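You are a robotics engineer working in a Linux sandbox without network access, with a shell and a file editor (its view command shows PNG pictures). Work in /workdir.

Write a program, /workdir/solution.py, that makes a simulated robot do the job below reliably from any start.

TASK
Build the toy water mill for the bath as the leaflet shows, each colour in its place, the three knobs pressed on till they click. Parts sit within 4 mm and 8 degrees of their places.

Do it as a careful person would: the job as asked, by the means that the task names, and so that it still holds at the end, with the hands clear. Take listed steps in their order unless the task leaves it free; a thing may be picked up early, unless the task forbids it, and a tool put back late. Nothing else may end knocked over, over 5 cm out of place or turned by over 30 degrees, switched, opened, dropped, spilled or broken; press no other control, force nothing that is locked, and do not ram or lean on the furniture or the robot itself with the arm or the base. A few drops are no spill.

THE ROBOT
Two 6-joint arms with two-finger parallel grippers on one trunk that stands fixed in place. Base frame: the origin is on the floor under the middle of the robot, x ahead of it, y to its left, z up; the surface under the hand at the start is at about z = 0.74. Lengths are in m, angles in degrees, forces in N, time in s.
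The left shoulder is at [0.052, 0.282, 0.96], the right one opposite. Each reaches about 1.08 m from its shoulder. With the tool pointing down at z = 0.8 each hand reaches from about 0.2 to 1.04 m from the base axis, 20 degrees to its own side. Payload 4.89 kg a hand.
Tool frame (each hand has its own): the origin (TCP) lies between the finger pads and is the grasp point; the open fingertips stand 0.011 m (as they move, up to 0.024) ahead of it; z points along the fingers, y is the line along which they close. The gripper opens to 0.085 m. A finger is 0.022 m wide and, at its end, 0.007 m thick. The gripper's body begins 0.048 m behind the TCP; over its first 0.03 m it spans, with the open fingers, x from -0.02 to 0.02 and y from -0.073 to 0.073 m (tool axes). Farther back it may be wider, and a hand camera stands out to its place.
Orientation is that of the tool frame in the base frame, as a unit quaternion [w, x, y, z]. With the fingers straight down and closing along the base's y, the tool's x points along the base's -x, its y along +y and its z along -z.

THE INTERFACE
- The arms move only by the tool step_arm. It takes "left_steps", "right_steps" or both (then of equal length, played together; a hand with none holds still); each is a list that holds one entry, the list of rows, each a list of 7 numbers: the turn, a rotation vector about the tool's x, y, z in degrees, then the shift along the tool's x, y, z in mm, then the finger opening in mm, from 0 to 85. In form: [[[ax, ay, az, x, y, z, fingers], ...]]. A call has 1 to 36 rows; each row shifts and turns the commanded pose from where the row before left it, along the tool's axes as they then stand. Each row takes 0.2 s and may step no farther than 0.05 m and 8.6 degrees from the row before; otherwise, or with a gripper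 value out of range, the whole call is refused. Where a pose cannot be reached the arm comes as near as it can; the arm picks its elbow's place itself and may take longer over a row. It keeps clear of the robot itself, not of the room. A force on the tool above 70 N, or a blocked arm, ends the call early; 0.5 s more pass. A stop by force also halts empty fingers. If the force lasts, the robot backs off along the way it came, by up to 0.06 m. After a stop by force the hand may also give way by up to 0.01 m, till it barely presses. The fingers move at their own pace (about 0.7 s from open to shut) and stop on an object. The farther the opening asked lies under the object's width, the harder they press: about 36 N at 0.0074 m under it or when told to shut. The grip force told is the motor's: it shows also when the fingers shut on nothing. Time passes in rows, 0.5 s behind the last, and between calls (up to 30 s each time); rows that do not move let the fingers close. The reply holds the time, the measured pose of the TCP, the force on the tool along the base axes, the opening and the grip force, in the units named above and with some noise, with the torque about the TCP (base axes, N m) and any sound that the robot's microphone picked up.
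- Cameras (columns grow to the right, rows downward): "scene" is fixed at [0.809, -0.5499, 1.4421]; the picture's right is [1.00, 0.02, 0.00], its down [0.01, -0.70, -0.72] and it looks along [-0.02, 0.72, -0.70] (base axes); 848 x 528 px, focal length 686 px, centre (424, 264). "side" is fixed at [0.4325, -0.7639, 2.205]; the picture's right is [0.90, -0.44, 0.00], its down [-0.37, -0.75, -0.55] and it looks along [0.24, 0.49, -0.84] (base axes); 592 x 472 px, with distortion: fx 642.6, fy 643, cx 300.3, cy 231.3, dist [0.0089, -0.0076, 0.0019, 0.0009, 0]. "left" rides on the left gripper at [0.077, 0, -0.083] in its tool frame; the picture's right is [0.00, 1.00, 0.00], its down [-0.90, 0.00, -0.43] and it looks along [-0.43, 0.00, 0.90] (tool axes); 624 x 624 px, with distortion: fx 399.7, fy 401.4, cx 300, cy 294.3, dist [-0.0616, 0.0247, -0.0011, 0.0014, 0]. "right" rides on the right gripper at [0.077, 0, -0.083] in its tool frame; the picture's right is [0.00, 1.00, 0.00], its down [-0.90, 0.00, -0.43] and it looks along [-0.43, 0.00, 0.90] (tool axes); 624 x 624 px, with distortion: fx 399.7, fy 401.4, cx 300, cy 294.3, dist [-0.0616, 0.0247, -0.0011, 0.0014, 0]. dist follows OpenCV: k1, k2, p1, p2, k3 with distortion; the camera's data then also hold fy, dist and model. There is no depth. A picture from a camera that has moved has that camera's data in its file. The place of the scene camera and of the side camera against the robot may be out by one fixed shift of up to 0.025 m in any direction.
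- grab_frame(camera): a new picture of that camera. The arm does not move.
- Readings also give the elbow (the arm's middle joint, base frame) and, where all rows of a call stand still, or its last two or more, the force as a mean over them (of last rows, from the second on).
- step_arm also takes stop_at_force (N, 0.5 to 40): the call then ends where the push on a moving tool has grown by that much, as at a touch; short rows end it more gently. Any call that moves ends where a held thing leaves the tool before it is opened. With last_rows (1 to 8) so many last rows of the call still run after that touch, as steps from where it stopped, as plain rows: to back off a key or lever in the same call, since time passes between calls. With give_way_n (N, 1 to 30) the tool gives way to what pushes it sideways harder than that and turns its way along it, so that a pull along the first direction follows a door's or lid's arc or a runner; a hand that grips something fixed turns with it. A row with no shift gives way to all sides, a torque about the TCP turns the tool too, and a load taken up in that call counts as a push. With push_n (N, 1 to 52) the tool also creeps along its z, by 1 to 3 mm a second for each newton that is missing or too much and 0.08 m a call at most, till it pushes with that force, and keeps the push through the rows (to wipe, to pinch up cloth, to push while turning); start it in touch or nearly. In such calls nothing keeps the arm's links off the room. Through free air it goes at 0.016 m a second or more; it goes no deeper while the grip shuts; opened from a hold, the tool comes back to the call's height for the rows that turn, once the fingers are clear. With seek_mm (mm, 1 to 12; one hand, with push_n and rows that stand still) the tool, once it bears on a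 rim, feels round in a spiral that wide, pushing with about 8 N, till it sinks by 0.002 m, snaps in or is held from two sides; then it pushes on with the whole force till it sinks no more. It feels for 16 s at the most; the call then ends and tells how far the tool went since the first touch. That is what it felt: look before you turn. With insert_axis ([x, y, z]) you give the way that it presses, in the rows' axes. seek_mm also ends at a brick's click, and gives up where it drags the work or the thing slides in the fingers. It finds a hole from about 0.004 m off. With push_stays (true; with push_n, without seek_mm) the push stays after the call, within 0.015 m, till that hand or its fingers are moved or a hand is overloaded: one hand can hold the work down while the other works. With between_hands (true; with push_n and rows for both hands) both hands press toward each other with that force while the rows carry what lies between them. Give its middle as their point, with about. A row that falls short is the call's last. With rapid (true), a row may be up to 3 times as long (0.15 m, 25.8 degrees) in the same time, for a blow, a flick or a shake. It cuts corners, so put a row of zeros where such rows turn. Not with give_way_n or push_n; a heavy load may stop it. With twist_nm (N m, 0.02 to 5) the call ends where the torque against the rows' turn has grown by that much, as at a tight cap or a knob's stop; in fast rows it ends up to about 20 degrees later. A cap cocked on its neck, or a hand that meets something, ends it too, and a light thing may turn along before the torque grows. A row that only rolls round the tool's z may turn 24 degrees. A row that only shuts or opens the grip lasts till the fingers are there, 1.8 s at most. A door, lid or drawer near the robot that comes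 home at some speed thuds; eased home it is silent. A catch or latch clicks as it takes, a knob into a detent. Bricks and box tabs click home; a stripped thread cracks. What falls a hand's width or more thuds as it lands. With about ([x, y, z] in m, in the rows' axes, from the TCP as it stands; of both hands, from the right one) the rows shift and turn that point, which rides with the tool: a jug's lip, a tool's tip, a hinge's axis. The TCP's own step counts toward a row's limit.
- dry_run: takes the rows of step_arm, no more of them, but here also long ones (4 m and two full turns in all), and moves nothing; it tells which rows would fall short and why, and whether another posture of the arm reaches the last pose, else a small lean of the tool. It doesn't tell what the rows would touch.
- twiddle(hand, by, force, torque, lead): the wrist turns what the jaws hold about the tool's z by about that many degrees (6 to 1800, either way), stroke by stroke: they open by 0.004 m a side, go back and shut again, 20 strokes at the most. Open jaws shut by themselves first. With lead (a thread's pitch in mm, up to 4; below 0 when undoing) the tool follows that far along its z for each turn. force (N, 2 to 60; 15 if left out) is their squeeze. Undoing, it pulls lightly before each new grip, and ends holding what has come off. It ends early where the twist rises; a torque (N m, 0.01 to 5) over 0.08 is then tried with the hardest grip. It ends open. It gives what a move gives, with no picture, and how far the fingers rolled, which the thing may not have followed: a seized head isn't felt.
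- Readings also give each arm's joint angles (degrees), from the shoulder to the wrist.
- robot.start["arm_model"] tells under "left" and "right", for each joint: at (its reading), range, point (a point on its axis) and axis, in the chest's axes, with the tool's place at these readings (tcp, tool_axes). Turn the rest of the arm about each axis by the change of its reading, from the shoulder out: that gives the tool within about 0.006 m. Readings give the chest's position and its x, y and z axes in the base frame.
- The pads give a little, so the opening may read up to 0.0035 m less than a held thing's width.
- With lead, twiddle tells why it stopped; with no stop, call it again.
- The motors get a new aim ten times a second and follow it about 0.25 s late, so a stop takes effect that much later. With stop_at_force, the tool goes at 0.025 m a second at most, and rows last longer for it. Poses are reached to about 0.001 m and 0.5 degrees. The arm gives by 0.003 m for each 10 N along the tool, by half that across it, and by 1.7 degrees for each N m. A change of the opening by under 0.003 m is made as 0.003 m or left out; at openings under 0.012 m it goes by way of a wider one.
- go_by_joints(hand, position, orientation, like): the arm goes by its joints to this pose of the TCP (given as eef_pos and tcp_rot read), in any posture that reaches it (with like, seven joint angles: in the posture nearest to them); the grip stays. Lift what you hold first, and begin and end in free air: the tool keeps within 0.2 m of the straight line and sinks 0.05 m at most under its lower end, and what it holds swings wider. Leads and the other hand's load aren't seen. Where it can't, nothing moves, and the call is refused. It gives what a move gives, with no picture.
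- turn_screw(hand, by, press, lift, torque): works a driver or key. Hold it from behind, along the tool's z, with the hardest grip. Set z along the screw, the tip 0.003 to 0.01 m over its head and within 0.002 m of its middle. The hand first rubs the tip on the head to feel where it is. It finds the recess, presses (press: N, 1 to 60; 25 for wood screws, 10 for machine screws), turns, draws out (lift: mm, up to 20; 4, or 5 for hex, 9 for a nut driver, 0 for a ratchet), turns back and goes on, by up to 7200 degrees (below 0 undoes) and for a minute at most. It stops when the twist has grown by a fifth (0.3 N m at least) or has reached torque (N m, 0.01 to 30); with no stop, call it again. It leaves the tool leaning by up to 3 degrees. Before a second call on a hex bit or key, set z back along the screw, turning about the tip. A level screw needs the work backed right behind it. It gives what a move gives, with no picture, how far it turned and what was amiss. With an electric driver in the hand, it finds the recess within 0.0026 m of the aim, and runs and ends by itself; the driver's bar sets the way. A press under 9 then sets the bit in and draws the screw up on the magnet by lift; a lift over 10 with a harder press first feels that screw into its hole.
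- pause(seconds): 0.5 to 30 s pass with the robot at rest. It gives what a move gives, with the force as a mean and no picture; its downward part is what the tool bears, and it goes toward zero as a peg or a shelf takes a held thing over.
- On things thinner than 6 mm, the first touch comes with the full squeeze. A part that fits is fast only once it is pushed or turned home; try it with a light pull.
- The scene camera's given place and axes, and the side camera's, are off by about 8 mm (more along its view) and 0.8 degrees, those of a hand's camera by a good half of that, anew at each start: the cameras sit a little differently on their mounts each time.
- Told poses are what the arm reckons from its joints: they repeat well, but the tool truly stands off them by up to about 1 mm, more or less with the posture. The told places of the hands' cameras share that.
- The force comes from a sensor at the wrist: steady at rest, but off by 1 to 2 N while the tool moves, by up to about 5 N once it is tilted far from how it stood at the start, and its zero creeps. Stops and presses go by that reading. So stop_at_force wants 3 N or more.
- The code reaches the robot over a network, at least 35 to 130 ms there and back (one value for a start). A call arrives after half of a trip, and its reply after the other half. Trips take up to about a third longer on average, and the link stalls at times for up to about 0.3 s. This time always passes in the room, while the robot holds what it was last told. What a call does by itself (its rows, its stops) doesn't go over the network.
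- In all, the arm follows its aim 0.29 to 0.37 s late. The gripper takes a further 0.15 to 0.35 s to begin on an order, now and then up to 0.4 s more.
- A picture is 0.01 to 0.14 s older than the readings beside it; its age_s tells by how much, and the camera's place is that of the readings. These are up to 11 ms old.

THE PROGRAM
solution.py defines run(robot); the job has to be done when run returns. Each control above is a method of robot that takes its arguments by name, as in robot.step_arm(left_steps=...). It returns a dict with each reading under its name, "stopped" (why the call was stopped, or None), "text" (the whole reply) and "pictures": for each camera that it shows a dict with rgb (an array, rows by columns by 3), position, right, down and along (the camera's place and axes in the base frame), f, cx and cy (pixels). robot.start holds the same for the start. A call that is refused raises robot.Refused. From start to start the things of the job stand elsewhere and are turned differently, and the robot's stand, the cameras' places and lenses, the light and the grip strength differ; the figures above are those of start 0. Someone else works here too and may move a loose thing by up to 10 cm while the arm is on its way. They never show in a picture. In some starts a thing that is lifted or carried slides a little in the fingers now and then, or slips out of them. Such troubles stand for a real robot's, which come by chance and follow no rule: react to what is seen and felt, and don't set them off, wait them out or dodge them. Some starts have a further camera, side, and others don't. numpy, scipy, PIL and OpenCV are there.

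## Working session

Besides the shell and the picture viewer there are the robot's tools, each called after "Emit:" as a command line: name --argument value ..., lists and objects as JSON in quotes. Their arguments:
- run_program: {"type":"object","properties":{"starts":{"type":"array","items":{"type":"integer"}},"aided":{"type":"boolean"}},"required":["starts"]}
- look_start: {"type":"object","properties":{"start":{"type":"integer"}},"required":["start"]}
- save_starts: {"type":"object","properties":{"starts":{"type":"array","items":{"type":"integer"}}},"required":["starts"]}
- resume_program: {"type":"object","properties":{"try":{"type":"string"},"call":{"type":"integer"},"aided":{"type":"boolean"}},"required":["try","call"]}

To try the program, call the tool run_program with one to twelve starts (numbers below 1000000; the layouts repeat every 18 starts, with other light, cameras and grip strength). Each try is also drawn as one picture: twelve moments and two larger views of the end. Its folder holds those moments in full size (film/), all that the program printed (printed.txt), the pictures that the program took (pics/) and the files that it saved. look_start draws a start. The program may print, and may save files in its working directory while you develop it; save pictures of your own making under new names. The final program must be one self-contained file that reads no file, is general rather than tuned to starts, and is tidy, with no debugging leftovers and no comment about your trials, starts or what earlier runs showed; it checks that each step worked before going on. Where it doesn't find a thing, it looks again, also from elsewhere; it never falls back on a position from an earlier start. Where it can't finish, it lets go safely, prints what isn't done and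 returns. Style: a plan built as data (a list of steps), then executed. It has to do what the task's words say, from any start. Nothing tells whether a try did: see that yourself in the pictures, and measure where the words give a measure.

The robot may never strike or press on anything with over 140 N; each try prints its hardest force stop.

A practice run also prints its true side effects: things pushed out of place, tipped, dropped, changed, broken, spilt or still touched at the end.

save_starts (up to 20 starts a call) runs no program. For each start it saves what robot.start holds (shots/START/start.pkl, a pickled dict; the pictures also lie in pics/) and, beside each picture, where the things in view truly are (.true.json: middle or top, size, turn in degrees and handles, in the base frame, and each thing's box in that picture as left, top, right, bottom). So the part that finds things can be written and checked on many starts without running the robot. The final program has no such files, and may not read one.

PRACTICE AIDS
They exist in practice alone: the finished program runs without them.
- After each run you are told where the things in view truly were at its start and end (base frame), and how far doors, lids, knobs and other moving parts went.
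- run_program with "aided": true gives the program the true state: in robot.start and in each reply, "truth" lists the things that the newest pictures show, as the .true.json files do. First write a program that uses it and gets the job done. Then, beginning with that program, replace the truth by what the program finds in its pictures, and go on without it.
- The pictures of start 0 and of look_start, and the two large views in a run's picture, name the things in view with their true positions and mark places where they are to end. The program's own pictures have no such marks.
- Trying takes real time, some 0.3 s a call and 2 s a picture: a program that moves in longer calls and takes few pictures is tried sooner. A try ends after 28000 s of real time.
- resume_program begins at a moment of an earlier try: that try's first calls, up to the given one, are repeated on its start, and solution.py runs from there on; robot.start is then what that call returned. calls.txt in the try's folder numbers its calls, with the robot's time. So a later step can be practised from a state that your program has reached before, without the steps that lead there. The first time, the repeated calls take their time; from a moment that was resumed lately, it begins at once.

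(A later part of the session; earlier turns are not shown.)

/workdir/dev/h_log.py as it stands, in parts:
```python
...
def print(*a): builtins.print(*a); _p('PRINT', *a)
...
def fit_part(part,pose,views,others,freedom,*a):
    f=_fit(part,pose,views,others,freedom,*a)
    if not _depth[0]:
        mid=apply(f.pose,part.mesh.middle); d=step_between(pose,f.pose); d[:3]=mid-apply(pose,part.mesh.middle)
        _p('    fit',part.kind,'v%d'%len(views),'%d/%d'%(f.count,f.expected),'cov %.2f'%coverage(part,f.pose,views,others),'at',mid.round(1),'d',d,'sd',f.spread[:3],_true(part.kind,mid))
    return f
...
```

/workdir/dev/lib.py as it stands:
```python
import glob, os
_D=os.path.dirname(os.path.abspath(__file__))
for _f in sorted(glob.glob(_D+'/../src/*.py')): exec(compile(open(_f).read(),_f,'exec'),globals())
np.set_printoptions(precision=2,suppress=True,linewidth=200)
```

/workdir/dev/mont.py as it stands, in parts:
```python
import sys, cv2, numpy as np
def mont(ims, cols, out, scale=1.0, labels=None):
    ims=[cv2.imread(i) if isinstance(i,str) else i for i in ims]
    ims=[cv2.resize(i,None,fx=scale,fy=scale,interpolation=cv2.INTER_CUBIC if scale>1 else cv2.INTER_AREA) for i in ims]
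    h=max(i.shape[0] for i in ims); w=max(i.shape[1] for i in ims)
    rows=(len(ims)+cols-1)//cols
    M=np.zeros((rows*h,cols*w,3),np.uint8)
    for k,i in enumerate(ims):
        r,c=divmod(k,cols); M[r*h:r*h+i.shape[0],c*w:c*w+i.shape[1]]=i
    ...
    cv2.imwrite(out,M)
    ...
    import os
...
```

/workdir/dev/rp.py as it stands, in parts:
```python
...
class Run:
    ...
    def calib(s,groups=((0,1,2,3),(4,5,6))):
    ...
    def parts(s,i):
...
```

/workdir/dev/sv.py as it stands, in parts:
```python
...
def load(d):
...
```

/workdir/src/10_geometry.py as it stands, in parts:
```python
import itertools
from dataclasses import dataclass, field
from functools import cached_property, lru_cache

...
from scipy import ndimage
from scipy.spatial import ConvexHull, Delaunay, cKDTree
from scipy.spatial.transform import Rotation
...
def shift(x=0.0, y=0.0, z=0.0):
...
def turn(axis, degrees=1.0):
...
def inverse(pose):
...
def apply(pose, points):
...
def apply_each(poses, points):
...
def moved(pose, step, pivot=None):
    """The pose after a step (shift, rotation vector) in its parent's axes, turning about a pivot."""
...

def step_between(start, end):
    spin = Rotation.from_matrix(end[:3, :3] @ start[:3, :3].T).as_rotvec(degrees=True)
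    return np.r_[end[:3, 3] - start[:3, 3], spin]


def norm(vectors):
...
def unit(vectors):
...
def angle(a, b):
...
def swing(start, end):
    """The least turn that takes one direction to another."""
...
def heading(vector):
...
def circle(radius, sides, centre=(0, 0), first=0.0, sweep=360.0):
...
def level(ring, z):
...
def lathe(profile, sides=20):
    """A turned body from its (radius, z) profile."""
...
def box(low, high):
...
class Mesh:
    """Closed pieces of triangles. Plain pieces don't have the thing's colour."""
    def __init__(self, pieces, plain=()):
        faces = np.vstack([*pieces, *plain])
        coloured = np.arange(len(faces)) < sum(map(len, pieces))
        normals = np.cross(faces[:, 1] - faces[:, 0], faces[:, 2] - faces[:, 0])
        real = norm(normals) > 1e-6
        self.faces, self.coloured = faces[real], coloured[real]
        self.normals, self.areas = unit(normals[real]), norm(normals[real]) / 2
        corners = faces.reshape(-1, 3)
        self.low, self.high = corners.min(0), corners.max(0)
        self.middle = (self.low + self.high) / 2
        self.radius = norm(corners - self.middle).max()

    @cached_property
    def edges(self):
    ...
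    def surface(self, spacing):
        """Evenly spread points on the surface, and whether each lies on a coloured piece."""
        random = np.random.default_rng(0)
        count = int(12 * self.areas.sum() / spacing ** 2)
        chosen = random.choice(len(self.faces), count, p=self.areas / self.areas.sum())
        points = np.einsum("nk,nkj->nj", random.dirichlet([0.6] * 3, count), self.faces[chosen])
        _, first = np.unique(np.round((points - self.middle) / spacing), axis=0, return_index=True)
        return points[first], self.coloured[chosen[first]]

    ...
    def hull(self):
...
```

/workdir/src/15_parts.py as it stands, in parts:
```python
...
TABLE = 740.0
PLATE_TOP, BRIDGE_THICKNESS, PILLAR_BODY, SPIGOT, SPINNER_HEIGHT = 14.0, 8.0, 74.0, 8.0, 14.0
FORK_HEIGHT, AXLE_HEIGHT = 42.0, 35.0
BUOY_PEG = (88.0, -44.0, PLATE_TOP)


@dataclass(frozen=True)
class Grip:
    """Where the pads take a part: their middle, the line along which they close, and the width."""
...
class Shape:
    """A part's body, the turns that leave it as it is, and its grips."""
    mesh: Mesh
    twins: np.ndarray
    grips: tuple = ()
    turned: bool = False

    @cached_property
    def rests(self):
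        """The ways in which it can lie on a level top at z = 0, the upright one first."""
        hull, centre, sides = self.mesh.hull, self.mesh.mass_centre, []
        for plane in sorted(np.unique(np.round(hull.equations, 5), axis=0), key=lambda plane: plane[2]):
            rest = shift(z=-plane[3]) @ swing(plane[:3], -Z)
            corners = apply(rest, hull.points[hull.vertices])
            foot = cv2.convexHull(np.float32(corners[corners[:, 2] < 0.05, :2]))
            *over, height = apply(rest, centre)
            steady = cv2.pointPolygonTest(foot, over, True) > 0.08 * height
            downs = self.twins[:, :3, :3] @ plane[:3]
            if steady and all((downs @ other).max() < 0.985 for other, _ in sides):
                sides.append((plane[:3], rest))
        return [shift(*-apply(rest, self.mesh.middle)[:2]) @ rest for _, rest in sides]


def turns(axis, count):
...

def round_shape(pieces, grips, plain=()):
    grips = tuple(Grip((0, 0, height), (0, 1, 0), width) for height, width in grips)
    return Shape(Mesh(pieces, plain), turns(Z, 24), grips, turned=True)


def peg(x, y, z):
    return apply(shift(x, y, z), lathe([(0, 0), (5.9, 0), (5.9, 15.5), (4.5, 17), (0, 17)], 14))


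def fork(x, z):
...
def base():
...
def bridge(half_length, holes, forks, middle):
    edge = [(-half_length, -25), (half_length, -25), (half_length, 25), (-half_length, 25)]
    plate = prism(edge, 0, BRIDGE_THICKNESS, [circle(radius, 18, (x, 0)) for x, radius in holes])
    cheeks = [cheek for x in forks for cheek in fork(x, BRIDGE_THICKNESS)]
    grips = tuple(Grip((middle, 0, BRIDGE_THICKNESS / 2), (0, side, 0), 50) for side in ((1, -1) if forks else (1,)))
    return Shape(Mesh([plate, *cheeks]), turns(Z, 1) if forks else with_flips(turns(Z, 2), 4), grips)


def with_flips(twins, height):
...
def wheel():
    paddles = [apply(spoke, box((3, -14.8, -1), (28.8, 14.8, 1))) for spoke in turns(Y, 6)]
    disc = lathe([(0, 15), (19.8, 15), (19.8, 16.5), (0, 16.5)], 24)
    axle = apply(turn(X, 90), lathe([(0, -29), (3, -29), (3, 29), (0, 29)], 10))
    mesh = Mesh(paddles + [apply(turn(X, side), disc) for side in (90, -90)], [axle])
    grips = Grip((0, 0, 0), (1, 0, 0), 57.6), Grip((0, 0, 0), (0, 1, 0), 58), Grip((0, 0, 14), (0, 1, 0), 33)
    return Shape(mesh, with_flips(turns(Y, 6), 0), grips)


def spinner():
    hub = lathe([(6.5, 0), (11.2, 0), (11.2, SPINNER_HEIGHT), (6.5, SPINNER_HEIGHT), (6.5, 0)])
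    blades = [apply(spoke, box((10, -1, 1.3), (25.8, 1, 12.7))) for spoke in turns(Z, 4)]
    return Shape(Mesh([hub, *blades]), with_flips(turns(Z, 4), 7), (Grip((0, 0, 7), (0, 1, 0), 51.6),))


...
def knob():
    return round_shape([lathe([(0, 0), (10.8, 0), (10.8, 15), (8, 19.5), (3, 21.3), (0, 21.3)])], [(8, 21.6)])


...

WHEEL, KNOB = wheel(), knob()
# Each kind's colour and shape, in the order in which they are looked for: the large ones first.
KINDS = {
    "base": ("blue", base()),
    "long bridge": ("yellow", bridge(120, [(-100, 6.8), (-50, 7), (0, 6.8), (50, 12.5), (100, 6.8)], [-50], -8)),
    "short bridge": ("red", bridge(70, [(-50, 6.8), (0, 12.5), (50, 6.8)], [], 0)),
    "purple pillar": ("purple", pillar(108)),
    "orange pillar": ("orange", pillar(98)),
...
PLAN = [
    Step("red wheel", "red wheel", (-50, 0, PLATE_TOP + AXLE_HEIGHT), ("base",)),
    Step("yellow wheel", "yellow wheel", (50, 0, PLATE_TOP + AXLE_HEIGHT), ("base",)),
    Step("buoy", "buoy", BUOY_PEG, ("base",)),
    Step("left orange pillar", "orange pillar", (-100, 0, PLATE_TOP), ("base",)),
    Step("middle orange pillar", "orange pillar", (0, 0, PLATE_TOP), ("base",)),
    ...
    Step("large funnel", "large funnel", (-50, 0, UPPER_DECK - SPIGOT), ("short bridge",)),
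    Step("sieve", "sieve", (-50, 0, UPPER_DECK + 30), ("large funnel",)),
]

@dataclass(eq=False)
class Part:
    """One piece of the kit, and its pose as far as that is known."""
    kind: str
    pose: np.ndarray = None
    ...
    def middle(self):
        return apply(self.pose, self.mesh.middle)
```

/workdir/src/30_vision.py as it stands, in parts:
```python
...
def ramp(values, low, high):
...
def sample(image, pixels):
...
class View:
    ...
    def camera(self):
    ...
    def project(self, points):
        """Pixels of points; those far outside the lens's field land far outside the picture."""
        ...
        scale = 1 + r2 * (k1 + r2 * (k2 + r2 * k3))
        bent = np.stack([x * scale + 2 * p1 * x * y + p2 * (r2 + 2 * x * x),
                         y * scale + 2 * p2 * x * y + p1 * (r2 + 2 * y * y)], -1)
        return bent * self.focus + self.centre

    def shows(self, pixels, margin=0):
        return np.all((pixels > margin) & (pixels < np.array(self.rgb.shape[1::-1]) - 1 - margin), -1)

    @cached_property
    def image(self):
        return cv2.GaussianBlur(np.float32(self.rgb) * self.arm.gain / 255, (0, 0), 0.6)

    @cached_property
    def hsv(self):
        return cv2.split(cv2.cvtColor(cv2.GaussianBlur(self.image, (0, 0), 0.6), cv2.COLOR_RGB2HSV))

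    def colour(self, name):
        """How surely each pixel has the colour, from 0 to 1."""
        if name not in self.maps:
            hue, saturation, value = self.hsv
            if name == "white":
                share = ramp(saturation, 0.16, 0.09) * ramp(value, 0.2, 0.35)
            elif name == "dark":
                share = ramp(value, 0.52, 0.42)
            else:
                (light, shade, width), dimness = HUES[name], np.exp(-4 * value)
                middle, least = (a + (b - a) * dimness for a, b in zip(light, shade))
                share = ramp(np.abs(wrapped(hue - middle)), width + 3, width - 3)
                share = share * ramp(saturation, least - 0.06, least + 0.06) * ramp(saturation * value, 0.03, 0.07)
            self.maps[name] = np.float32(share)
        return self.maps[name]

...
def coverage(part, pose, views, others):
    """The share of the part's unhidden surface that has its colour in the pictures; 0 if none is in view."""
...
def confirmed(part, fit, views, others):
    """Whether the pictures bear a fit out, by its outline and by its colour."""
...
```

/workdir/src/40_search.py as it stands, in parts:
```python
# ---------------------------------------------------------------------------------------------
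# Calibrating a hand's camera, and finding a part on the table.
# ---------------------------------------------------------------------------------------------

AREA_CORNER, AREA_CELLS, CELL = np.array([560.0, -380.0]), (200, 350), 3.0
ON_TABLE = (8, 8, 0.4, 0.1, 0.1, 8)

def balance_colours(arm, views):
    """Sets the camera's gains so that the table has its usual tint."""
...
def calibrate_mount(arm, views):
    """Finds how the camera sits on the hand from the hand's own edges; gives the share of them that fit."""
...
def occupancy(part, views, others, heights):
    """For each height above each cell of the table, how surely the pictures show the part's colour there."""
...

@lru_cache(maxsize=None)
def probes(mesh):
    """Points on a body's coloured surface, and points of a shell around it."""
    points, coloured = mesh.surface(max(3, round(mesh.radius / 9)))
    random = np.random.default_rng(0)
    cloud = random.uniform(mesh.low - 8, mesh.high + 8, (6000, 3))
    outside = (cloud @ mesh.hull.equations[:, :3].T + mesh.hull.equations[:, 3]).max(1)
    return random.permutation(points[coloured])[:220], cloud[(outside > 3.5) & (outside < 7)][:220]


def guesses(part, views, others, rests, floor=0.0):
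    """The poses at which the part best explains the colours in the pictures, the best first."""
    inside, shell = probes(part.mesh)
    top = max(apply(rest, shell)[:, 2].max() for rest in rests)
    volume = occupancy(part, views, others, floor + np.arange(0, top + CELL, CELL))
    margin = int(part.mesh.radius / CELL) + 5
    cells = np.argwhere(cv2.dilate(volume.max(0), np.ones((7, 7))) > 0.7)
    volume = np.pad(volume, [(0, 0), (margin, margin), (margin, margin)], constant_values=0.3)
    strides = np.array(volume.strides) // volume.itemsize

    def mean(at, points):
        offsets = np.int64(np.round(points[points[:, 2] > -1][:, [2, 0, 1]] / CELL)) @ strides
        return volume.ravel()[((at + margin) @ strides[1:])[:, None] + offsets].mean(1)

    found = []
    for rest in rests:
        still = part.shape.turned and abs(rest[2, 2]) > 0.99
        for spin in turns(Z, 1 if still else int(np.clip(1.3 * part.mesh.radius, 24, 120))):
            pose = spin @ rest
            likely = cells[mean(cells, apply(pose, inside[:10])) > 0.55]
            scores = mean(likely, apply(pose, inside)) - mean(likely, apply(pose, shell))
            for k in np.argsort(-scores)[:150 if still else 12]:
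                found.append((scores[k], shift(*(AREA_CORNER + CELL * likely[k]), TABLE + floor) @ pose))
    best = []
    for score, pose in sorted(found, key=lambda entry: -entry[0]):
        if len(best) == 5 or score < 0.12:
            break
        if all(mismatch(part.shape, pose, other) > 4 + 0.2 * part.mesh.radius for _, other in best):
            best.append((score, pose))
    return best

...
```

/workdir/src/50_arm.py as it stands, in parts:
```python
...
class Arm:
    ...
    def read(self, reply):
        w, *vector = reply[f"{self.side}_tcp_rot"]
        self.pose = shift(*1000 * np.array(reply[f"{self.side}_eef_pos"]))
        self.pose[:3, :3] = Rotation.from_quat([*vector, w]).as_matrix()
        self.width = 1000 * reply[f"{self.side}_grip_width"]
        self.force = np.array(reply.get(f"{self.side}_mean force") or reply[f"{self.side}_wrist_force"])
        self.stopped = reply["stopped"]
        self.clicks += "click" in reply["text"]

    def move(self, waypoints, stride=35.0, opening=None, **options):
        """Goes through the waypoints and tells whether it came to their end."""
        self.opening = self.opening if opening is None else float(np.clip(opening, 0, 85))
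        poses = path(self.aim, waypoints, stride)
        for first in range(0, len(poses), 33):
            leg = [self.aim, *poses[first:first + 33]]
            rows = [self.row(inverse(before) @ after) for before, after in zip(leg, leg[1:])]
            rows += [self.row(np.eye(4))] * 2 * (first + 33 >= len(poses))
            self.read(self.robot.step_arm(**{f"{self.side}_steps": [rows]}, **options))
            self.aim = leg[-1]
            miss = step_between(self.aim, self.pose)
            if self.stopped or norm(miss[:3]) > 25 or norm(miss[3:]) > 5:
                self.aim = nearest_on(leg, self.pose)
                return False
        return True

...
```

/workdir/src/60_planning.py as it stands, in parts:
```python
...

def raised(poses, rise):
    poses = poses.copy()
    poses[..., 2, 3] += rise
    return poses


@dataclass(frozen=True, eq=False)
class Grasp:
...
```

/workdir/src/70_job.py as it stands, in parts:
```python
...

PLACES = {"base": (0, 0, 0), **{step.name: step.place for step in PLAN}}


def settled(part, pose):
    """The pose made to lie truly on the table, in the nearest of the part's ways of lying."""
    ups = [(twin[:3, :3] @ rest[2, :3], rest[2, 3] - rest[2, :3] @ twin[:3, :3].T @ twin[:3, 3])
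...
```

View /workdir/view/a.png

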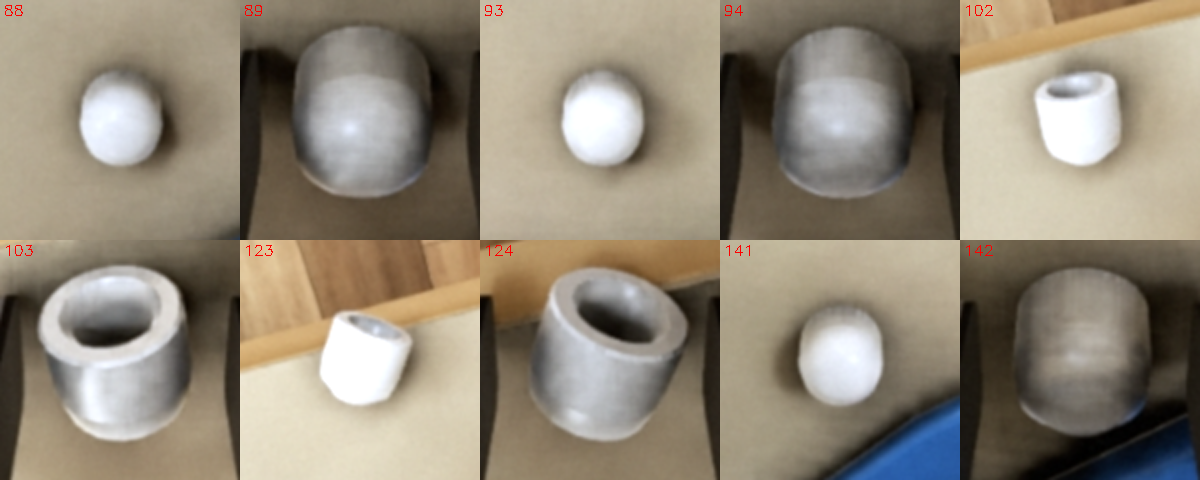

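```bash
cd /workdir/dev; python3 - <<'E'
import json
for n in (0,1):
    d=json.load(open('../shots/%d/pics/000_scene.true.json'%n)); print([k for k in d]); print([t['name'] for t in d['things']])
E
sed -n 240,258p ../runs/008_start1/out.txt | cut -c1-200; sed -n '682,693p;790,799p' ../runs/008_start1/out.txt | cut -c1-200
cat > k2.py <<'E'
from sv import *
ims=[]
for n in range(1,7):
    arms,V=load('../runs/006_start%d'%n)
    q=[]
    for s,a in arms.items():
        vs=[v for v in V if v.arm is a]; balance_colours(a,vs); q.append(calibrate_mount(a,vs))
    print(n,len(V),q)
    o=occupancy(Part('sieve'),V,[],[0])[0]; ims.append(np.uint8(255*o[::-1,::-1]))
cv2.imwrite('../view/a.png',np.vstack([np.hstack(ims[:3]),np.hstack(ims[3:])]))
E
python3 k2.py
```

```text
['time_s', 'things']
['water mill base', 'orange mill pillar', 'green mill pillar', 'orange mill pillar', 'green mill pillar', 'purple mill pillar', 'red paddle wheel', 'yellow paddle wheel', 'pink paddle wheel', 'long mill bridge', 'short mill bridge', 'mill spinner', 'small mill funnel', 'large mill funnel', 'mill sieve', 'toy buoy']
['time_s', 'things']
['water mill base', 'orange mill pillar', 'green mill pillar', 'orange mill pillar', 'green mill pillar', 'purple mill pillar', 'red paddle wheel', 'yellow paddle wheel', 'pink paddle wheel', 'long mill bridge', 'short mill bridge', 'mill spinner', 'small mill funnel', 'large mill funnel', 'mill sieve', 'toy buoy']
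PERFORM pink wheel call 127 real 221
TAKE pink wheel right cost 1.6 bite 12 real 222
  #128 t303 l n24  [ 520.6  500.  1038.4] F [-0.27, 0.73, -0.44] w 58.5  g-p [-0.6  0.   1.6]
  #129 t309 r n26  [916.8 -97.4 871.2] F [1.4, -0.25, 0.92] w 70.3  g-p [0.1 0.1 0.4]
  #130 LOOK right pic 43
    fit pink wheel v1 58/60 cov 0.97 at [917.5 -95.  765.4] d [-0.07  0.47 -0.02  0.    0.    0.31] sd [0.17 0.46 0.39] true-est [-0.48 -0.    0.57] tilt 0 yaw -108.0
  #131 t315 r n6 6 [917.1 -96.5 772.6] F [1.19, -0.03, 1.3] w 70.3  g-p [-0.2 -0.4  0.2]
  #132 LOOK right pic 44
    fit pink wheel v1 94/97 cov 0.83 at [917.8 -94.8 765.9] d [ 0.36  0.23  0.52  0.    0.   -0.24] sd [0.13 0.34 0.24] true-est [-0.84 -0.24  0.05] tilt 0 yaw -108.0
  #133 t316 r n1  [917.2 -96.6 772.9] F [1.44, 0.06, 1.85] w 57.7 
PUT_DOWN  real 233
  #134 t319 r n10  [917.2 -96.4 890.1] F [0.95, -0.43, 0.64] w 57.7  g-p [-0.3 -0.5 -0.1]
  #135 t323 r n17  [660.8  83.2 889.6] F [1.19, 0.07, 0.94] w 58.0  g-p [-0.8 -0.1  0.5]
  #136 LOOK right pic 45
    held pink wheel 94/94 d [ 0.03 -0.57 -6.24  0.27  0.11 -0.  ] true-est [ 0.19 -0.52  0.29] tilt 0 yaw -89.0
  #137 t329 r n6 6 [660.   83.7 785. ] F [1.35, -0.01, 1.64] w 56.8  g-p [-0.   0.  -0.7]
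  #138 t329 r n8 4 [660.   83.7 785.1] F [1.5, -0.3, 1.7] w 51.5 stopped in row 1 (right hand): the held thing left the tool; the commanded pose is now the measured one g-p [-0.   0.  -8.8]
PRINT pink wheel: the pink wheel slipped out of the fingers
PERFORM pink wheel call 138 real 243
PERFORM middle white knob call 386 real 784
TAKE white knob left cost 2.0 bite 4 real 785
  #387 t838 l n6  [732.5  25.6 882.8] F [-0.51, 0.14, 0.12] w 33.3  g-p [-0.1  0.1 -0.2]
  #388 LOOK left pic 114
    fit white knob v1 34/46 cov 0.93 at [733.6  21.2 750.7] d [-1.43 -3.89  0.01  0.   -0.    4.14] sd [0.24 0.15 0.4 ] 
  #389 t844 l n7 6 [731.3  21.6 767.6] F [0.0, 0.21, 0.61] w 33.3  g-p [-0.3  0.   0.5]
  #390 LOOK left pic 115
    fit white knob v1 40/62 cov 0.57 at [734.4  20.4 750.7] d [ 0.78 -0.77 -0.   -0.    0.    0.11] sd [0.37 0.12 0.36] 
  #391 t846 l n1  [731.3  21.6 767.8] F [0.06, 0.43, 0.85] w 22.1 
INSERT  real 790
  #392 t848 l n10  [731.1  21.5 884.5] F [-0.4, 0.5, 0.6] w 12.0 stopped in row 9 (left hand): the held thing left the tool; the commanded pose is now the measured one g-p [-0.1  0.1  1.1]
PRINT middle white knob: the white knob slipped out of the fingers
    fit base v2 354/354 cov 0.92 at [882.6 161.7 767.9] d [-0.13  0.06 -0.1   0.   -0.   -0.01] sd [0.21 0.18 0.34] true-est [ 0.42 -0.67  0.1 ] tilt 0 yaw -89.0
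    fit green pillar v2 33/44 cov 0.74 at [882.9 162.1 882.5] d [ 0.08  0.03  0.01  0.01  0.   -0.  ] sd [0.33 0.15 0.2 ] true-est [ 0.08 -0.07 -0.52] tilt 0 yaw -176.0
  #454 t959 l n4  [878.3 162.5 961.2] F [-0.74, 0.91, 0.25] w 21.6  g-p [ 0.3 -0.2 -0.3]
  #455 t961 l n13 5 [878.3 162.6 957.8] F [-0.7, 0.5, 0.4] w 21.6 stopped in row 7 (left hand): TOUCH g-p [  0.3  -0.3 -12.5]
  #456 t962 l n4  [878.3 162.7 963.8] F [-0.19, 0.61, 0.18] w 21.6  g-p [ 0.3 -0.4  0.1]
PRINT middle white knob: the middle white knob doesn't go into its place
PUT_DOWN  real 904
  #457 t965 l n10  [878.5 162.6 977.4] F [-0.41, 0.8, 0.23] w 21.6  g-p [ 0.1 -0.3  0.6]
  #458 t968 l n16  [732.6  25.3 943.9] F [-0.5, 1.1, 0.9] w 10.4 heard: thud stopped in row 12 (left hand): the held thing left the tool; the commanded pose is now the measured one g-p [  0.5   0.  -5
PRINT middle white knob: the white knob slipped out of the fingers
1 7 [np.float64(0.9305555555555556), np.float64(0.9120370370370371)]
2 7 [np.float64(0.8541666666666666), np.float64(0.9606481481481481)]
3 7 [np.float64(0.9288194444444444), np.float64(0.9606481481481481)]
4 7 [np.float64(0.8263888888888888), np.float64(0.9212962962962963)]
5 7 [np.float64(0.890625), np.float64(0.9398148148148148)]
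6 7 [np.float64(0.796875), np.float64(0.9699074074074074)]
```

View /workdir/view/a.png

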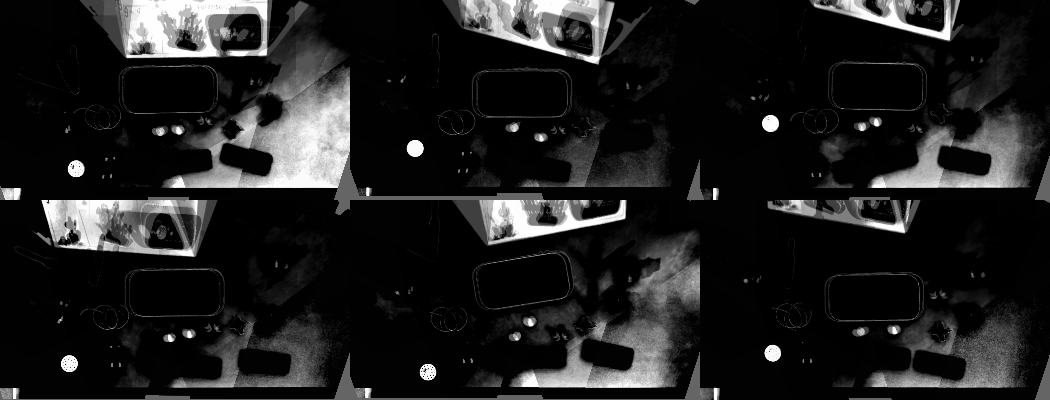

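```bash
cd /workdir; python3 - <<'E'
s=open('src/30_vision.py').read()
s=s.replace('''                share = ramp(saturation, 0.16, 0.09) * ramp(value, 0.2, 0.35)
''','''                share = ramp(self.tint, 0.8, 0.55) * ramp(value, 0.2, 0.35)
''')
s=s.replace('''    def colour(self, name):
''','''    @cached_property
    def tint(self):
        """Each pixel's saturation against that of the table around it, which shade raises and glare lowers."""
        hue, saturation, value = self.hsv
        tint = saturation / (0.138 + np.exp(-4 * value))
        coarse, usual = tint[::4, ::4], 0.7
        beige = (np.abs(hue[::4, ::4] - 42) < 22) & (coarse < 1.5) & (value[::4, ::4] > 0.25)
        for _ in range(2):
            table = np.float32(beige & (coarse > 0.65 * usual))
            total, weight = (cv2.GaussianBlur(layer, (0, 0), 10) for layer in (coarse * table, table))
            usual = (total + 0.02) / (weight + 0.02)
        return tint / cv2.resize(usual, tint.shape[::-1])

    def colour(self, name):
''')
open('src/30_vision.py','w').write(s)
E
cd dev; cat >> k2.py <<'E'
from rp import *
R=Run('008').calib(); ims=[]
for i in (0,5,89,90,91,92,103,142,143,145):
    v=R.V[i]; im=np.uint8(np.clip(v.image[...,::-1],0,1)*255); im[...,2]=np.maximum(im[...,2],np.uint8(255*v.colour('white'))); im[...,0]=np.uint8(im[...,0]*(1-v.colour('white')))
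    ims.append(cv2.resize(im,(210,210),interpolation=cv2.INTER_AREA))
cv2.imwrite('../view/a.png',np.vstack([cv2.imread('../view/a.png'),np.hstack(ims[:5]),np.hstack(ims[5:])]))
E
python3 k2.py >/dev/null
```

```text
(no output)
```

View /workdir/view/a.png

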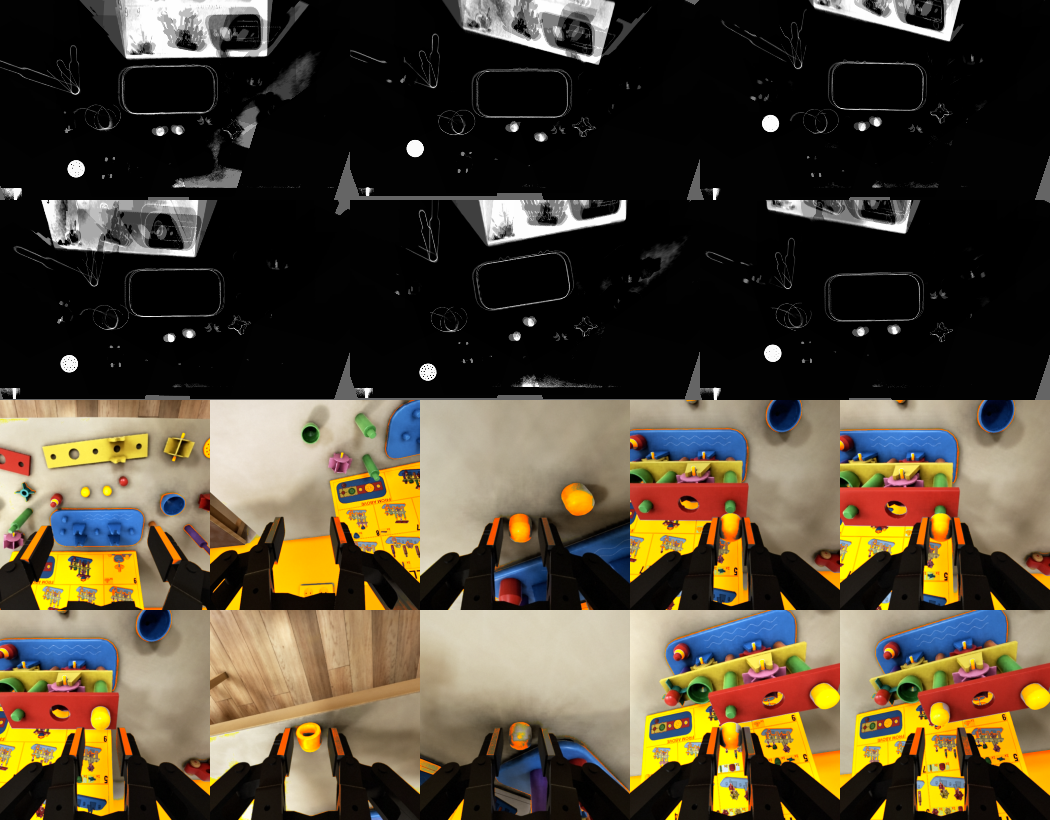

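```bash
cd /workdir; cp -r src /tmp/src_v008; python3 - <<'E'
def sub(f,pairs):
    s=open(f).read()
    for a,b in pairs:
        assert s.count(a)==1,(f,a,s.count(a))
        s=s.replace(a,b)
    open(f,'w').write(s)
sub('src/15_parts.py',[
('''    """A part's body, the turns that leave it as it is, and its grips."""
    mesh: Mesh
    twins: np.ndarray
    grips: tuple = ()
    turned: bool = False
''','''    """A part's body, the turns that leave it as it is, its grips and its main axis.

    A turned part looks the same at any angle about that axis; one that spins may stand at any angle about it.
    """
    mesh: Mesh
    twins: np.ndarray
    grips: tuple = ()
    axis: tuple = (0, 0, 1)
    turned: bool = False
    spins: bool = False
'''),
('''def round_shape(pieces, grips, plain=()):
    grips = tuple(Grip((0, 0, height), (0, 1, 0), width) for height, width in grips)
    return Shape(Mesh(pieces, plain), turns(Z, 24), grips, turned=True)
''','''def round_shape(pieces, grips, plain=()):
    """A turned part, gripped at these (height, width) pairs or, if it is short enough, by its ends."""
    mesh = Mesh(pieces, plain)
    grips = [Grip((0, 0, height), (0, 1, 0), width) for height, width in grips]
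    if mesh.high[2] < 60:
        grips.append(Grip(tuple(mesh.middle), (0, 0, 1), mesh.high[2]))
    return Shape(mesh, turns(Z, 24), tuple(grips), turned=True)
'''),
('''with_flips(turns(Z, 2), 4), grips)''','''with_flips(turns(Z, 2), 4), grips, (1, 0, 0))'''),
('''    return Shape(mesh, with_flips(turns(Y, 6), 0), grips)''','''    return Shape(mesh, with_flips(turns(Y, 6), 0), grips, (0, 1, 0), spins=True)'''),
('''    return Shape(Mesh([hub, *blades]), with_flips(turns(Z, 4), 7), (Grip((0, 0, 7), (0, 1, 0), 51.6),))''',
 '''    grips = Grip((0, 0, 7), (0, 1, 0), 51.6), Grip((0, 0, 7), (0, 0, 1), SPINNER_HEIGHT)
    return Shape(Mesh([hub, *blades]), with_flips(turns(Z, 4), 7), grips, spins=True)'''),
('''    return round_shape([lathe([(0, 0), (10.8, 0), (10.8, 15), (8, 19.5), (3, 21.3), (0, 21.3)])], [(8, 21.6)])''',
 '''    profile = [(0, 0), (10.8, 0), (10.8, 14.5), (9.4, 17.7), (5.4, 20.1), (1, 21), (0, 21)]
    return round_shape([lathe(profile)], [(10, 21.6)])'''),
('''WHEEL, KNOB = wheel(), knob()
''','''def leaflet():
    board = apply(turn(X, -30), box((-LEAFLET_WIDTH / 2, 0, 0), (LEAFLET_WIDTH / 2, 3, 300)))
    return Shape(Mesh([board]), turns(Z, 1))


WHEEL, KNOB = wheel(), knob()
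'''),
('''    "base": ("blue", base()),
''','''    "leaflet": ("white", leaflet()),
    "base": ("blue", base()),
'''),
('''BUOY_PEG = (88.0, -44.0, PLATE_TOP)
''','''BUOY_PEG = (88.0, -44.0, PLATE_TOP)
LEAFLET_WIDTH = 420.0
'''),
('UPPER_DECK + 30','UPPER_DECK + 26'),
('''for x, radius in holes])
    cheeks = [cheek for x in forks for cheek in fork(x, BRIDGE_THICKNESS)]
    grips = tuple(Grip((middle, 0, BRIDGE_THICKNESS / 2), (0, side, 0), 50) for side in ((1, -1) if forks else (1,)))
    return Shape(Mesh([plate, *cheeks]), turns(Z, 1) if forks else with_flips(turns(Z, 2), 4), grips, (1, 0, 0))
''','''for x, radius in holes])
    cheeks = [cheek for x in forks for cheek in fork(x, BRIDGE_THICKNESS)]
    grips = tuple(Grip((middle, 0, BRIDGE_THICKNESS / 2), (0, side, 0), 50) for side in ((1, -1) if forks else (1,)))
    twins = turns(Z, 1) if forks else with_flips(turns(Z, 2), BRIDGE_THICKNESS / 2)
    return Shape(Mesh([plate, *cheeks]), twins, grips, (1, 0, 0))
'''),
('''(100, 6.8)], [-50], -8))''','''(100, 6.8)], [-50], -40))'''),
('''

@dataclass(eq=False)
class Part:''','''PLACES = {"base": (0, 0, 0), **{step.name: step.place for step in PLAN}}


@dataclass(eq=False)
class Part:'''),
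('''        return apply(self.pose, self.mesh.middle)
''','''        return apply(self.pose, self.mesh.middle)

    def is_at(self, place):
        """Whether it lies at the place, but for its symmetry."""
        axes = (place @ self.shape.twins)[:, :3, :3] @ self.shape.axis
        askew = angle(axes, self.pose[:3, :3] @ self.shape.axis).min()
        return norm(self.middle - apply(place, self.mesh.middle)) < 3.5 and askew < 7

    def laid(self, pose):
        """The pose made to lie truly on the table, in the nearest of the part's ways of lying."""
        frames = [rest @ inverse(twin) for rest in self.shape.rests for twin in self.shape.twins]
        rest = max(frames, key=lambda frame: frame[2, :3] @ pose[2, :3])
        righting = step_between(np.eye(4), swing(pose[:3, :3] @ rest[2, :3], Z))
        pose = moved(pose, righting, apply(pose, self.mesh.middle))
        return raised(pose, TABLE + rest[2, 3] - pose[2, 3])

    def settled(self, pose):
        """The pose laid on the table, unless it leans on something or lies on top of it."""
        laid = self.laid(pose)
        corners = self.mesh.corners
        return laid if np.abs(apply(laid, corners) - apply(pose, corners))[:, 2].max() < 4 else pose
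'''),
])
sub('src/10_geometry.py',[
('''def step_between(start, end):''','''def raised(poses, rise):
    poses = poses.copy()
    poses[..., 2, 3] += rise
    return poses


def step_between(start, end):'''),
('''        self.radius = norm(corners - self.middle).max()
''','''        self.radius = norm(corners - self.middle).max()
        self.corners = np.array(list(itertools.product(*zip(self.low, self.high))))
'''),
('from dataclasses import dataclass, field\n','from collections import Counter\nfrom dataclasses import dataclass\n'),
('ConvexHull, Delaunay, cKDTree','ConvexHull, Delaunay'),
('''        count = int(12 * self.areas.sum() / spacing ** 2)''','''        count = min(int(12 * self.areas.sum() / spacing ** 2), 800_000)'''),
])
sub('src/50_arm.py',[
('''        self.clicks += "click" in reply["text"]''','''        self.clicks += "snap" in reply["text"] or "click" in reply["text"]'''),
('norm(miss[:3]) > 25','norm(miss[:3]) > 42'),
])
s=open('src/40_search.py').read()
head=s[:s.index('@lru_cache(maxsize=None)\ndef probes')]
head=head.replace('''AREA_CORNER, AREA_CELLS, CELL = np.array([560.0, -380.0]), (200, 350), 3.0
ON_TABLE = (8, 8, 0.4, 0.1, 0.1, 8)''','''AREA_CORNER, AREA_CELLS, CELL = np.array([560.0, -560.0]), (200, 445), 3.0
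# How far off a first guess at a pose may be: three shifts and three turns.
ON_TABLE, ANYHOW = (8, 8, 0.4, 0.1, 0.1, 8), (6, 6, 6, 10, 10, 10)''').replace('and finding a part on the table.','and finding the parts.')
open('src/40_search.py','w').write(head+'''@lru_cache(maxsize=None)
def probes(mesh):
    """Points on a body's coloured surface, and points of a shell around it."""
    points, coloured = mesh.surface(max(3, round(mesh.radius / 9)))
    random = np.random.default_rng(0)
    cloud = random.uniform(mesh.low - 8, mesh.high + 8, (6000, 3))
    outside = (cloud @ mesh.hull.equations[:, :3].T + mesh.hull.equations[:, 3]).max(1)
    return random.permutation(points[coloured])[:220], cloud[(outside > 3.5) & (outside < 7)][:220]


def table_guesses(volume, inside, shell, poses):
    """Slides each pose over the table to where its inside points are occupied and its shell isn't."""
    margin = int(np.abs(apply_each(poses, shell)).max() / CELL) + 3
    cells = np.argwhere(cv2.dilate(volume.max(0), np.ones((7, 7))) > 0.7)
    volume = np.pad(volume, [(0, 0), (margin, margin), (margin, margin)], constant_values=0.3)
    strides = np.array(volume.strides) // volume.itemsize

    def mean(at, points):
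        offsets = np.int64(np.round(points[points[:, 2] > -1][:, [2, 0, 1]] / CELL)) @ strides
        return volume.ravel()[((at + margin) @ strides[1:])[:, None] + offsets].mean(1)

    found = []
    for pose in poses:
        likely = cells[mean(cells, apply(pose, inside[:10])) > 0.55]
        scores = mean(likely, apply(pose, inside)) - mean(likely, apply(pose, shell))
        for k in np.argsort(-scores)[:max(12, 150 // len(poses))]:
            found.append((scores[k], shift(*(AREA_CORNER + CELL * likely[k]), TABLE) @ pose))
    return [pose for score, pose in sorted(found, key=lambda entry: -entry[0]) if score > 0.12]


def lying_guesses(part, views, others, rest):
    """The poses, lying in this way, at which the part best explains the pictures' colours."""
    inside, shell = probes(part.mesh)
    volume = occupancy(part, views, others, np.arange(0, apply(rest, shell)[:, 2].max() + CELL, CELL))
    still = part.shape.turned and abs(rest[2, 2]) > 0.99
    spins = turns(Z, 1 if still else int(np.clip(1.3 * part.mesh.radius, 24, 120)))
    best = []
    for pose in table_guesses(volume, inside, shell, spins @ rest):
        if all(mismatch(part.shape, pose, other) > 4 + 0.2 * part.mesh.radius for other in best):
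            best.append(pose)
        if len(best) == 4:
            break
    return best


def free_guesses(part, views, others):
    """Poses at any height and tilt that explain the pictures' colours, bred from random ones."""
    mesh, random = part.mesh, np.random.default_rng(0)
    volume = occupancy(part, views, others, np.arange(0, 240, CELL)).transpose(1, 2, 0)
    corner, (inside, shell) = np.r_[AREA_CORNER, TABLE], probes(mesh)

    def mean(middles, spins, points):
        places = (middles[:, None] + (points - mesh.middle) @ spins.transpose(0, 2, 1) - corner) / CELL
        return ndimage.map_coordinates(volume, np.moveaxis(places, -1, 0), order=0, cval=0.3).mean(1)

    dense = ndimage.uniform_filter(volume, 3) + ndimage.uniform_filter(volume, int(min(mesh.radius, 35) / 2))
    peaks = np.argwhere((dense == ndimage.maximum_filter(dense, 11)) & (dense > 1.1))
    found = []
    for peak in peaks[np.argsort(-dense[tuple(peaks.T)])[:6]].repeat(2, axis=0):
        middles, spins = np.tile(corner + CELL * peak, (30, 1)), Rotation.random(30, random).as_matrix()
        for spread in np.geomspace(1, 0.04, 9):
            change = Rotation.from_rotvec(random.normal(0, spread, (600, 3))).as_matrix()
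            middles = middles.repeat(20, axis=0) + random.normal(0, spread * mesh.radius / 2, (600, 3))
            spins = change @ spins.repeat(20, axis=0)
            scores = mean(middles, spins, inside) - mean(middles, spins, shell)
            best = np.argsort(-scores)[:30]
            middles, spins = middles[best], spins[best]
        pose = shift(*(middles[0] - spins[0] @ mesh.middle))
        pose[:3, :3] = spins[0]
        found.append((scores.max(), pose))
    return [pose for score, pose in sorted(found, key=lambda entry: -entry[0])[:5] if score > 0.12]


def find(part, views, others, fallen=False, hints=()):
    """Looks for the part upright on the table or, if it may have fallen, anywhere. Gives its fit, or None."""
    def refined(pose, freedom):
        fit = fit_part(part, pose, views, others, freedom, (12, 6, 2.5))
        merit = fit.support * np.sqrt(fit.count) * coverage(part, fit.pose, views, others)
        return merit * (1 if freedom is ON_TABLE else 0.9), fit

    def best(fits):
        return max(fits, key=lambda entry: entry[0])[1]

    rests = part.shape.rests if fallen else part.shape.rests[:1]
    fits = [refined(pose, ON_TABLE) for rest in rests for pose in lying_guesses(part, views, others, rest)]
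    if fits:
        fits.append(refined(turned_round(part, best(fits).pose), ON_TABLE))
    if fallen:
        guesses = [*hints, *free_guesses(part, views, others)] + ([best(fits).pose] if fits else [])
        fits += [refined(pose, ANYHOW) for pose in guesses]
    return best(fits) if fits and confirmed(part, best(fits), views, others) else None


def find_leaflet(leaflet, views):
    """The leaflet's pose, from the white edge along its foot; None if it isn't seen."""
    along = np.random.default_rng(0).uniform(-0.5, 0.5, 120) * LEAFLET_WIDTH
    inside = np.c_[along, np.full(120, 4), np.zeros(120)]
    ends = np.c_[np.sign(along) * (LEAFLET_WIDTH / 2 + 8) + along / 10, inside[:, 1:]]
    shell = np.vstack([inside - 8 * Y, ends[:30]])
    poses = np.array([turn(Z, yaw) for yaw in range(-140, -40)])
    return next(iter(table_guesses(occupancy(leaflet, views, [], [0]), inside, shell, poses)), None)


def turned_round(part, pose):
    return moved(pose, np.r_[0, 0, 0, 180 * Z], apply(pose, part.mesh.middle))


def buoy_peg_relief(pose, views):
    """How much the pictures change across the base's buoy peg, were the base at this pose."""
    points, changes = apply(pose, Mesh([peg(*BUOY_PEG)]).surface(1.5)[0]), []
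    for view in views:
        pixels = view.project(points)
        if view.shows(pixels, 3).all() and sample(view.colour("blue"), pixels[None]).mean() > 0.9:
            slopes = np.hypot(*np.gradient(np.log(view.hsv[2] + 0.05)))
            changes.append(sample(slopes, pixels[None]).mean())
    return np.median(changes) if changes else 0.0


def hole_contrast(knob, pose, views):
    """How well the pictures bear out a dark hole in the knob's foot, were the knob at this pose."""
    hole, rim = (apply(pose, level(circle(radius, 16), 0)) for radius in (3.8, 8.7))
    total = 0.0
    for view in views:
        facing = unit(pose[:3, 3] - view.camera[:3, 3]) @ pose[:3, 2]
        dark, light = (sample(view.hsv[2], view.project(ring)[None]) for ring in (hole, rim))
        seen = sample(view.colour(knob.colour), view.project(rim)[None]).mean()
        total += ramp(facing, 0.15, 0.4) * seen * (0.85 - dark.mean() / (np.percentile(light, 20) + 0.01))
    return total


def turned_by_hole(knob, pose, views):
    """A knob's outline is much the same from all sides: turns its pose by the hole, or upright if none shows."""
    middle = apply(pose, knob.mesh.middle)
    tilts = [np.eye(4)] + [spin @ turn(Y, tilt) for tilt in range(60, 181, 15) for spin in turns(Z, 48)]
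    poses = [shift(*middle) @ tilt @ shift(*-knob.mesh.middle) for tilt in tilts]
    return max(poses, key=lambda pose: hole_contrast(knob, pose, views))


def mismatch(shape, pose, other):
    """How far two poses of a shape lie apart, at its worst corner and but for its symmetry."""
    corners = shape.mesh.corners
    return norm(apply_each(pose @ shape.twins, corners) - apply(other, corners)).max(1).min()
''')
E
cd dev; cat > k3.py <<'E'
from rp import *
for k,(c,sh) in KINDS.items():
    if k!='leaflet': print(k,[(round(float(angle(r[2,:3],Z))),round(float(apply(r,sh.mesh.middle)[2]),1)) for r in sh.rests])
for n in range(1,7):
    arms,V=load('../runs/006_start%d'%n)
    for s,a in arms.items():
        vs=[v for v in V if v.arm is a]; balance_colours(a,vs); calibrate_mount(a,vs)
    t=time.time(); p=find_leaflet(Part('leaflet'),V); print(n,p[:2,3],heading(p[:,0]),time.time()-t)
R=Run('008').calib()
for ids,pos in (((102,103),(613.2,87.8)),((102,),(613.2,87.8)),((123,),(597.9,135.2)),((114,),(734.4,20.4)),((115,),(734.4,20.4)),((141,142),(858,-3)),((88,89),(766,131)),((93,94),(762,187.5))):
    k=Part('white knob'); vs=[R.V[i] for i in ids]; t=time.time(); p=turned_by_hole(k,shift(*pos,TABLE),vs); print(ids,p[:3,2],hole_contrast(k,p,vs),time.time()-t)
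E
python3 k3.py
```

```text
base [(0, 28.0), (133, 36.6), (180, 28.0)]
long bridge [(0, 25.0), (165, 14.1)]
short bridge [(0, 4.0), (90, 25.0)]
purple pillar [(0, 54.0), (90, 10.7)]
orange pillar [(0, 49.0), (90, 10.7)]
green pillar [(0, 46.5), (90, 10.7), (180, 46.5)]
red wheel [(0, 25.4), (58, 26.1), (90, 29.0)]
yellow wheel [(0, 25.4), (58, 26.1), (90, 29.0)]
pink wheel [(0, 25.4), (58, 26.1), (90, 29.0)]
large funnel [(0, 22.0), (64, 20.6), (180, 22.0)]
small funnel [(0, 18.0), (76, 17.5), (180, 18.0)]
buoy [(0, 23.5), (90, 13.7), (107, 11.8)]
spinner [(0, 7.0), (90, 19.0)]
sieve [(0, 13.0), (180, 13.0)]
red knob [(0, 10.5), (90, 10.7), (149, 11.0), (180, 10.5)]
white knob [(0, 10.5), (90, 10.7), (149, 11.0), (180, 10.5)]
1 [986.  70.] -89.0 0.277815580368042
2 [1019.  133.] -105.00000000000001 0.20279979705810547
3 [1085.  124.] -104.0 0.17559814453125
4 [1001.  298.] -94.0 0.1812591552734375
5 [1061.   46.] -80.0 0.19819283485412598
6 [1097.  283.] -100.0 0.1601552963256836
(102, 103) [1. 0. 0.] 0.09943940963305736 0.1787092685699463
(102,) [0. 0. 1.] 0.0 0.09108257293701172
(123,) [0. 0. 1.] 0.0 0.10207486152648926
(114,) [0. 0. 1.] 0.0 0.10232973098754883
(115,) [ 0.93 -0.25 -0.26] 0.16466183561448133 0.10207557678222656
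(141, 142) [0. 0. 1.] 0.0 0.17592191696166992
(88, 89) [0. 0. 1.] 0.0 0.17510151863098145
(93, 94) [0. 0. 1.] 0.0 0.18076705932617188
```

```bash
cd /workdir; cat > dev/ed.py <<'E'
def sub(f,pairs):
    f='/workdir/'+f; s=open(f).read()
    for a,b in pairs:
        assert s.count(a)==1,(f,a,s.count(a))
        s=s.replace(a,b)
    open(f,'w').write(s)
def between(f,a,b,new):
    f='/workdir/'+f; s=open(f).read(); i=s.index(a); j=s.index(b,i+1) if b else len(s)
    open(f,'w').write(s[:i]+new+s[j:])
E
cd dev; python3 - <<'E'
from ed import *
sub('src/15_parts.py',[
('''            foot = cv2.convexHull(np.float32(corners[corners[:, 2] < 0.05, :2]))
            *over, height = apply(rest, centre)
            steady = cv2.pointPolygonTest(foot, over, True) > 0.08 * height
''','''            foot, rolling = corners[corners[:, 2] < 0.05], 20 * self.turned * np.cross(Z, rest[:3, 2])
            foot = cv2.convexHull(np.float32(np.vstack([foot - rolling, foot + rolling])[:, :2]))
            *over, height = apply(rest, centre)
            steady = cv2.pointPolygonTest(foot, over, True) > 0.12 * height
'''),
('(5.4, 20.1), (1, 21), (0, 21)]','(6.2, 19.8), (2.5, 20.8), (0, 20.8)]'),
])
between('src/40_search.py','def hole_contrast','def mismatch','''def hole_contrast(knob, poses, views):
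    """How well the pictures bear out a dark hole in the knob's foot, for each of these poses."""
    hole, rim = (apply_each(poses, level(circle(radius, 12), 0)) for radius in (4.3, 8.6))
    total = np.zeros(len(poses))
    for view in views:
        facing = np.sum(unit(poses[:, :3, 3] - view.camera[:3, 3]) * poses[:, :3, 2], 1)
        dark, light = (sample(view.hsv[2], view.project(ring)) for ring in (hole, rim))
        contrast = np.percentile(1 - dark / (light + 0.01), 25, axis=1)
        seen = sample(view.colour(knob.colour), view.project(rim)).mean(1)
        total += ramp(facing, 0.15, 0.4) * seen * (contrast - 0.04)
    return total


def turned_by_hole(knob, pose, views):
    """A knob's outline is much the same from all sides: turns its pose by the hole, or upright if none shows."""
    middles = apply(pose, knob.mesh.middle) + list(itertools.product((-1.5, 0, 1.5), repeat=3))
    tilts = np.array([spin @ turn(Y, tilt) for tilt in range(60, 181, 15) for spin in turns(Z, 48)])
    poses = np.vstack([shift(*middle) @ tilts @ shift(*-knob.mesh.middle) for middle in middles])
    contrast = hole_contrast(knob, poses, views)
    print(contrast.max())
    return poses[contrast.argmax()] if contrast.max() > 0.05 else shift(*middles.mean(0) - knob.mesh.middle)


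''')
E
sed -i 's/,hole_contrast(k,p,vs)//; s/^for n in range(1,7)/for n in ()/' k3.py; python3 k3.py
```

```text
base [(0, 28.0), (133, 36.6), (180, 28.0)]
long bridge [(0, 25.0), (165, 14.1)]
short bridge [(0, 4.0), (90, 25.0)]
purple pillar [(0, 54.0), (90, 10.7)]
orange pillar [(0, 49.0), (90, 10.7)]
green pillar [(0, 46.5), (90, 10.7)]
red wheel [(0, 25.4), (58, 26.1)]
yellow wheel [(0, 25.4), (58, 26.1)]
pink wheel [(0, 25.4), (58, 26.1)]
large funnel [(0, 22.0), (64, 20.6), (180, 22.0)]
small funnel [(0, 18.0), (76, 17.5), (180, 18.0)]
buoy [(0, 23.5), (90, 13.7)]
spinner [(0, 7.0), (90, 19.0)]
sieve [(0, 13.0), (130, 12.7), (180, 13.0)]
red knob [(0, 10.4), (90, 10.7), (180, 10.4)]
white knob [(0, 10.4), (90, 10.7), (180, 10.4)]
0.38189378709553373
(102, 103) [ 0.99 -0.13  0.  ] 0.09211897850036621
0.09979784303750915
(102,) [ 0.99 -0.13  0.  ] 0.029186010360717773
0.05194032130483017
(123,) [-0.11 -0.86 -0.5 ] 0.047704219818115234
0.0922496023655937
(114,) [ 0.97 -0.26  0.  ] 0.04853177070617676
0.3586664691229089
(115,) [ 0.97 -0.26  0.  ] 0.0489964485168457
0.017461258493369783
(141, 142) [0. 0. 1.] 0.07419967651367188
0.11869090338352746
(88, 89) [-0.   -0.97 -0.26] 0.07094001770019531
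0.06665906766495788
(93, 94) [ 0.68  0.68 -0.26] 0.07595634460449219
```

```bash
cd /workdir/dev; grep -n "print(contrast" ../src/*.py; python3 - <<'E'
from ed import *
sub('src/40_search.py',[('''        total += ramp(facing, 0.15, 0.4) * seen * (contrast - 0.04)''','''        total += ramp(facing, 0.15, 0.4) * ramp(seen, 0.75, 0.95) * (contrast - 0.04)''')])
E
python3 k3.py | tail -16
```

```text
../src/40_search.py:196:    print(contrast.max())
0.382562359326482
(102, 103) [ 0.99 -0.13  0.  ] 0.09157514572143555
0.10373282605800181
(102,) [ 0.99 -0.13  0.  ] 0.032051801681518555
0.001175503473646834
(123,) [0. 0. 1.] 0.048731088638305664
0.0922496023655937
(114,) [ 0.97 -0.26  0.  ] 0.0493319034576416
0.3590499758720398
(115,) [ 0.97 -0.26  0.  ] 0.04909229278564453
0.0
(141, 142) [0. 0. 1.] 0.08715343475341797
0.0
(88, 89) [0. 0. 1.] 0.06708788871765137
0.0
(93, 94) [0. 0. 1.] 0.06696462631225586
```

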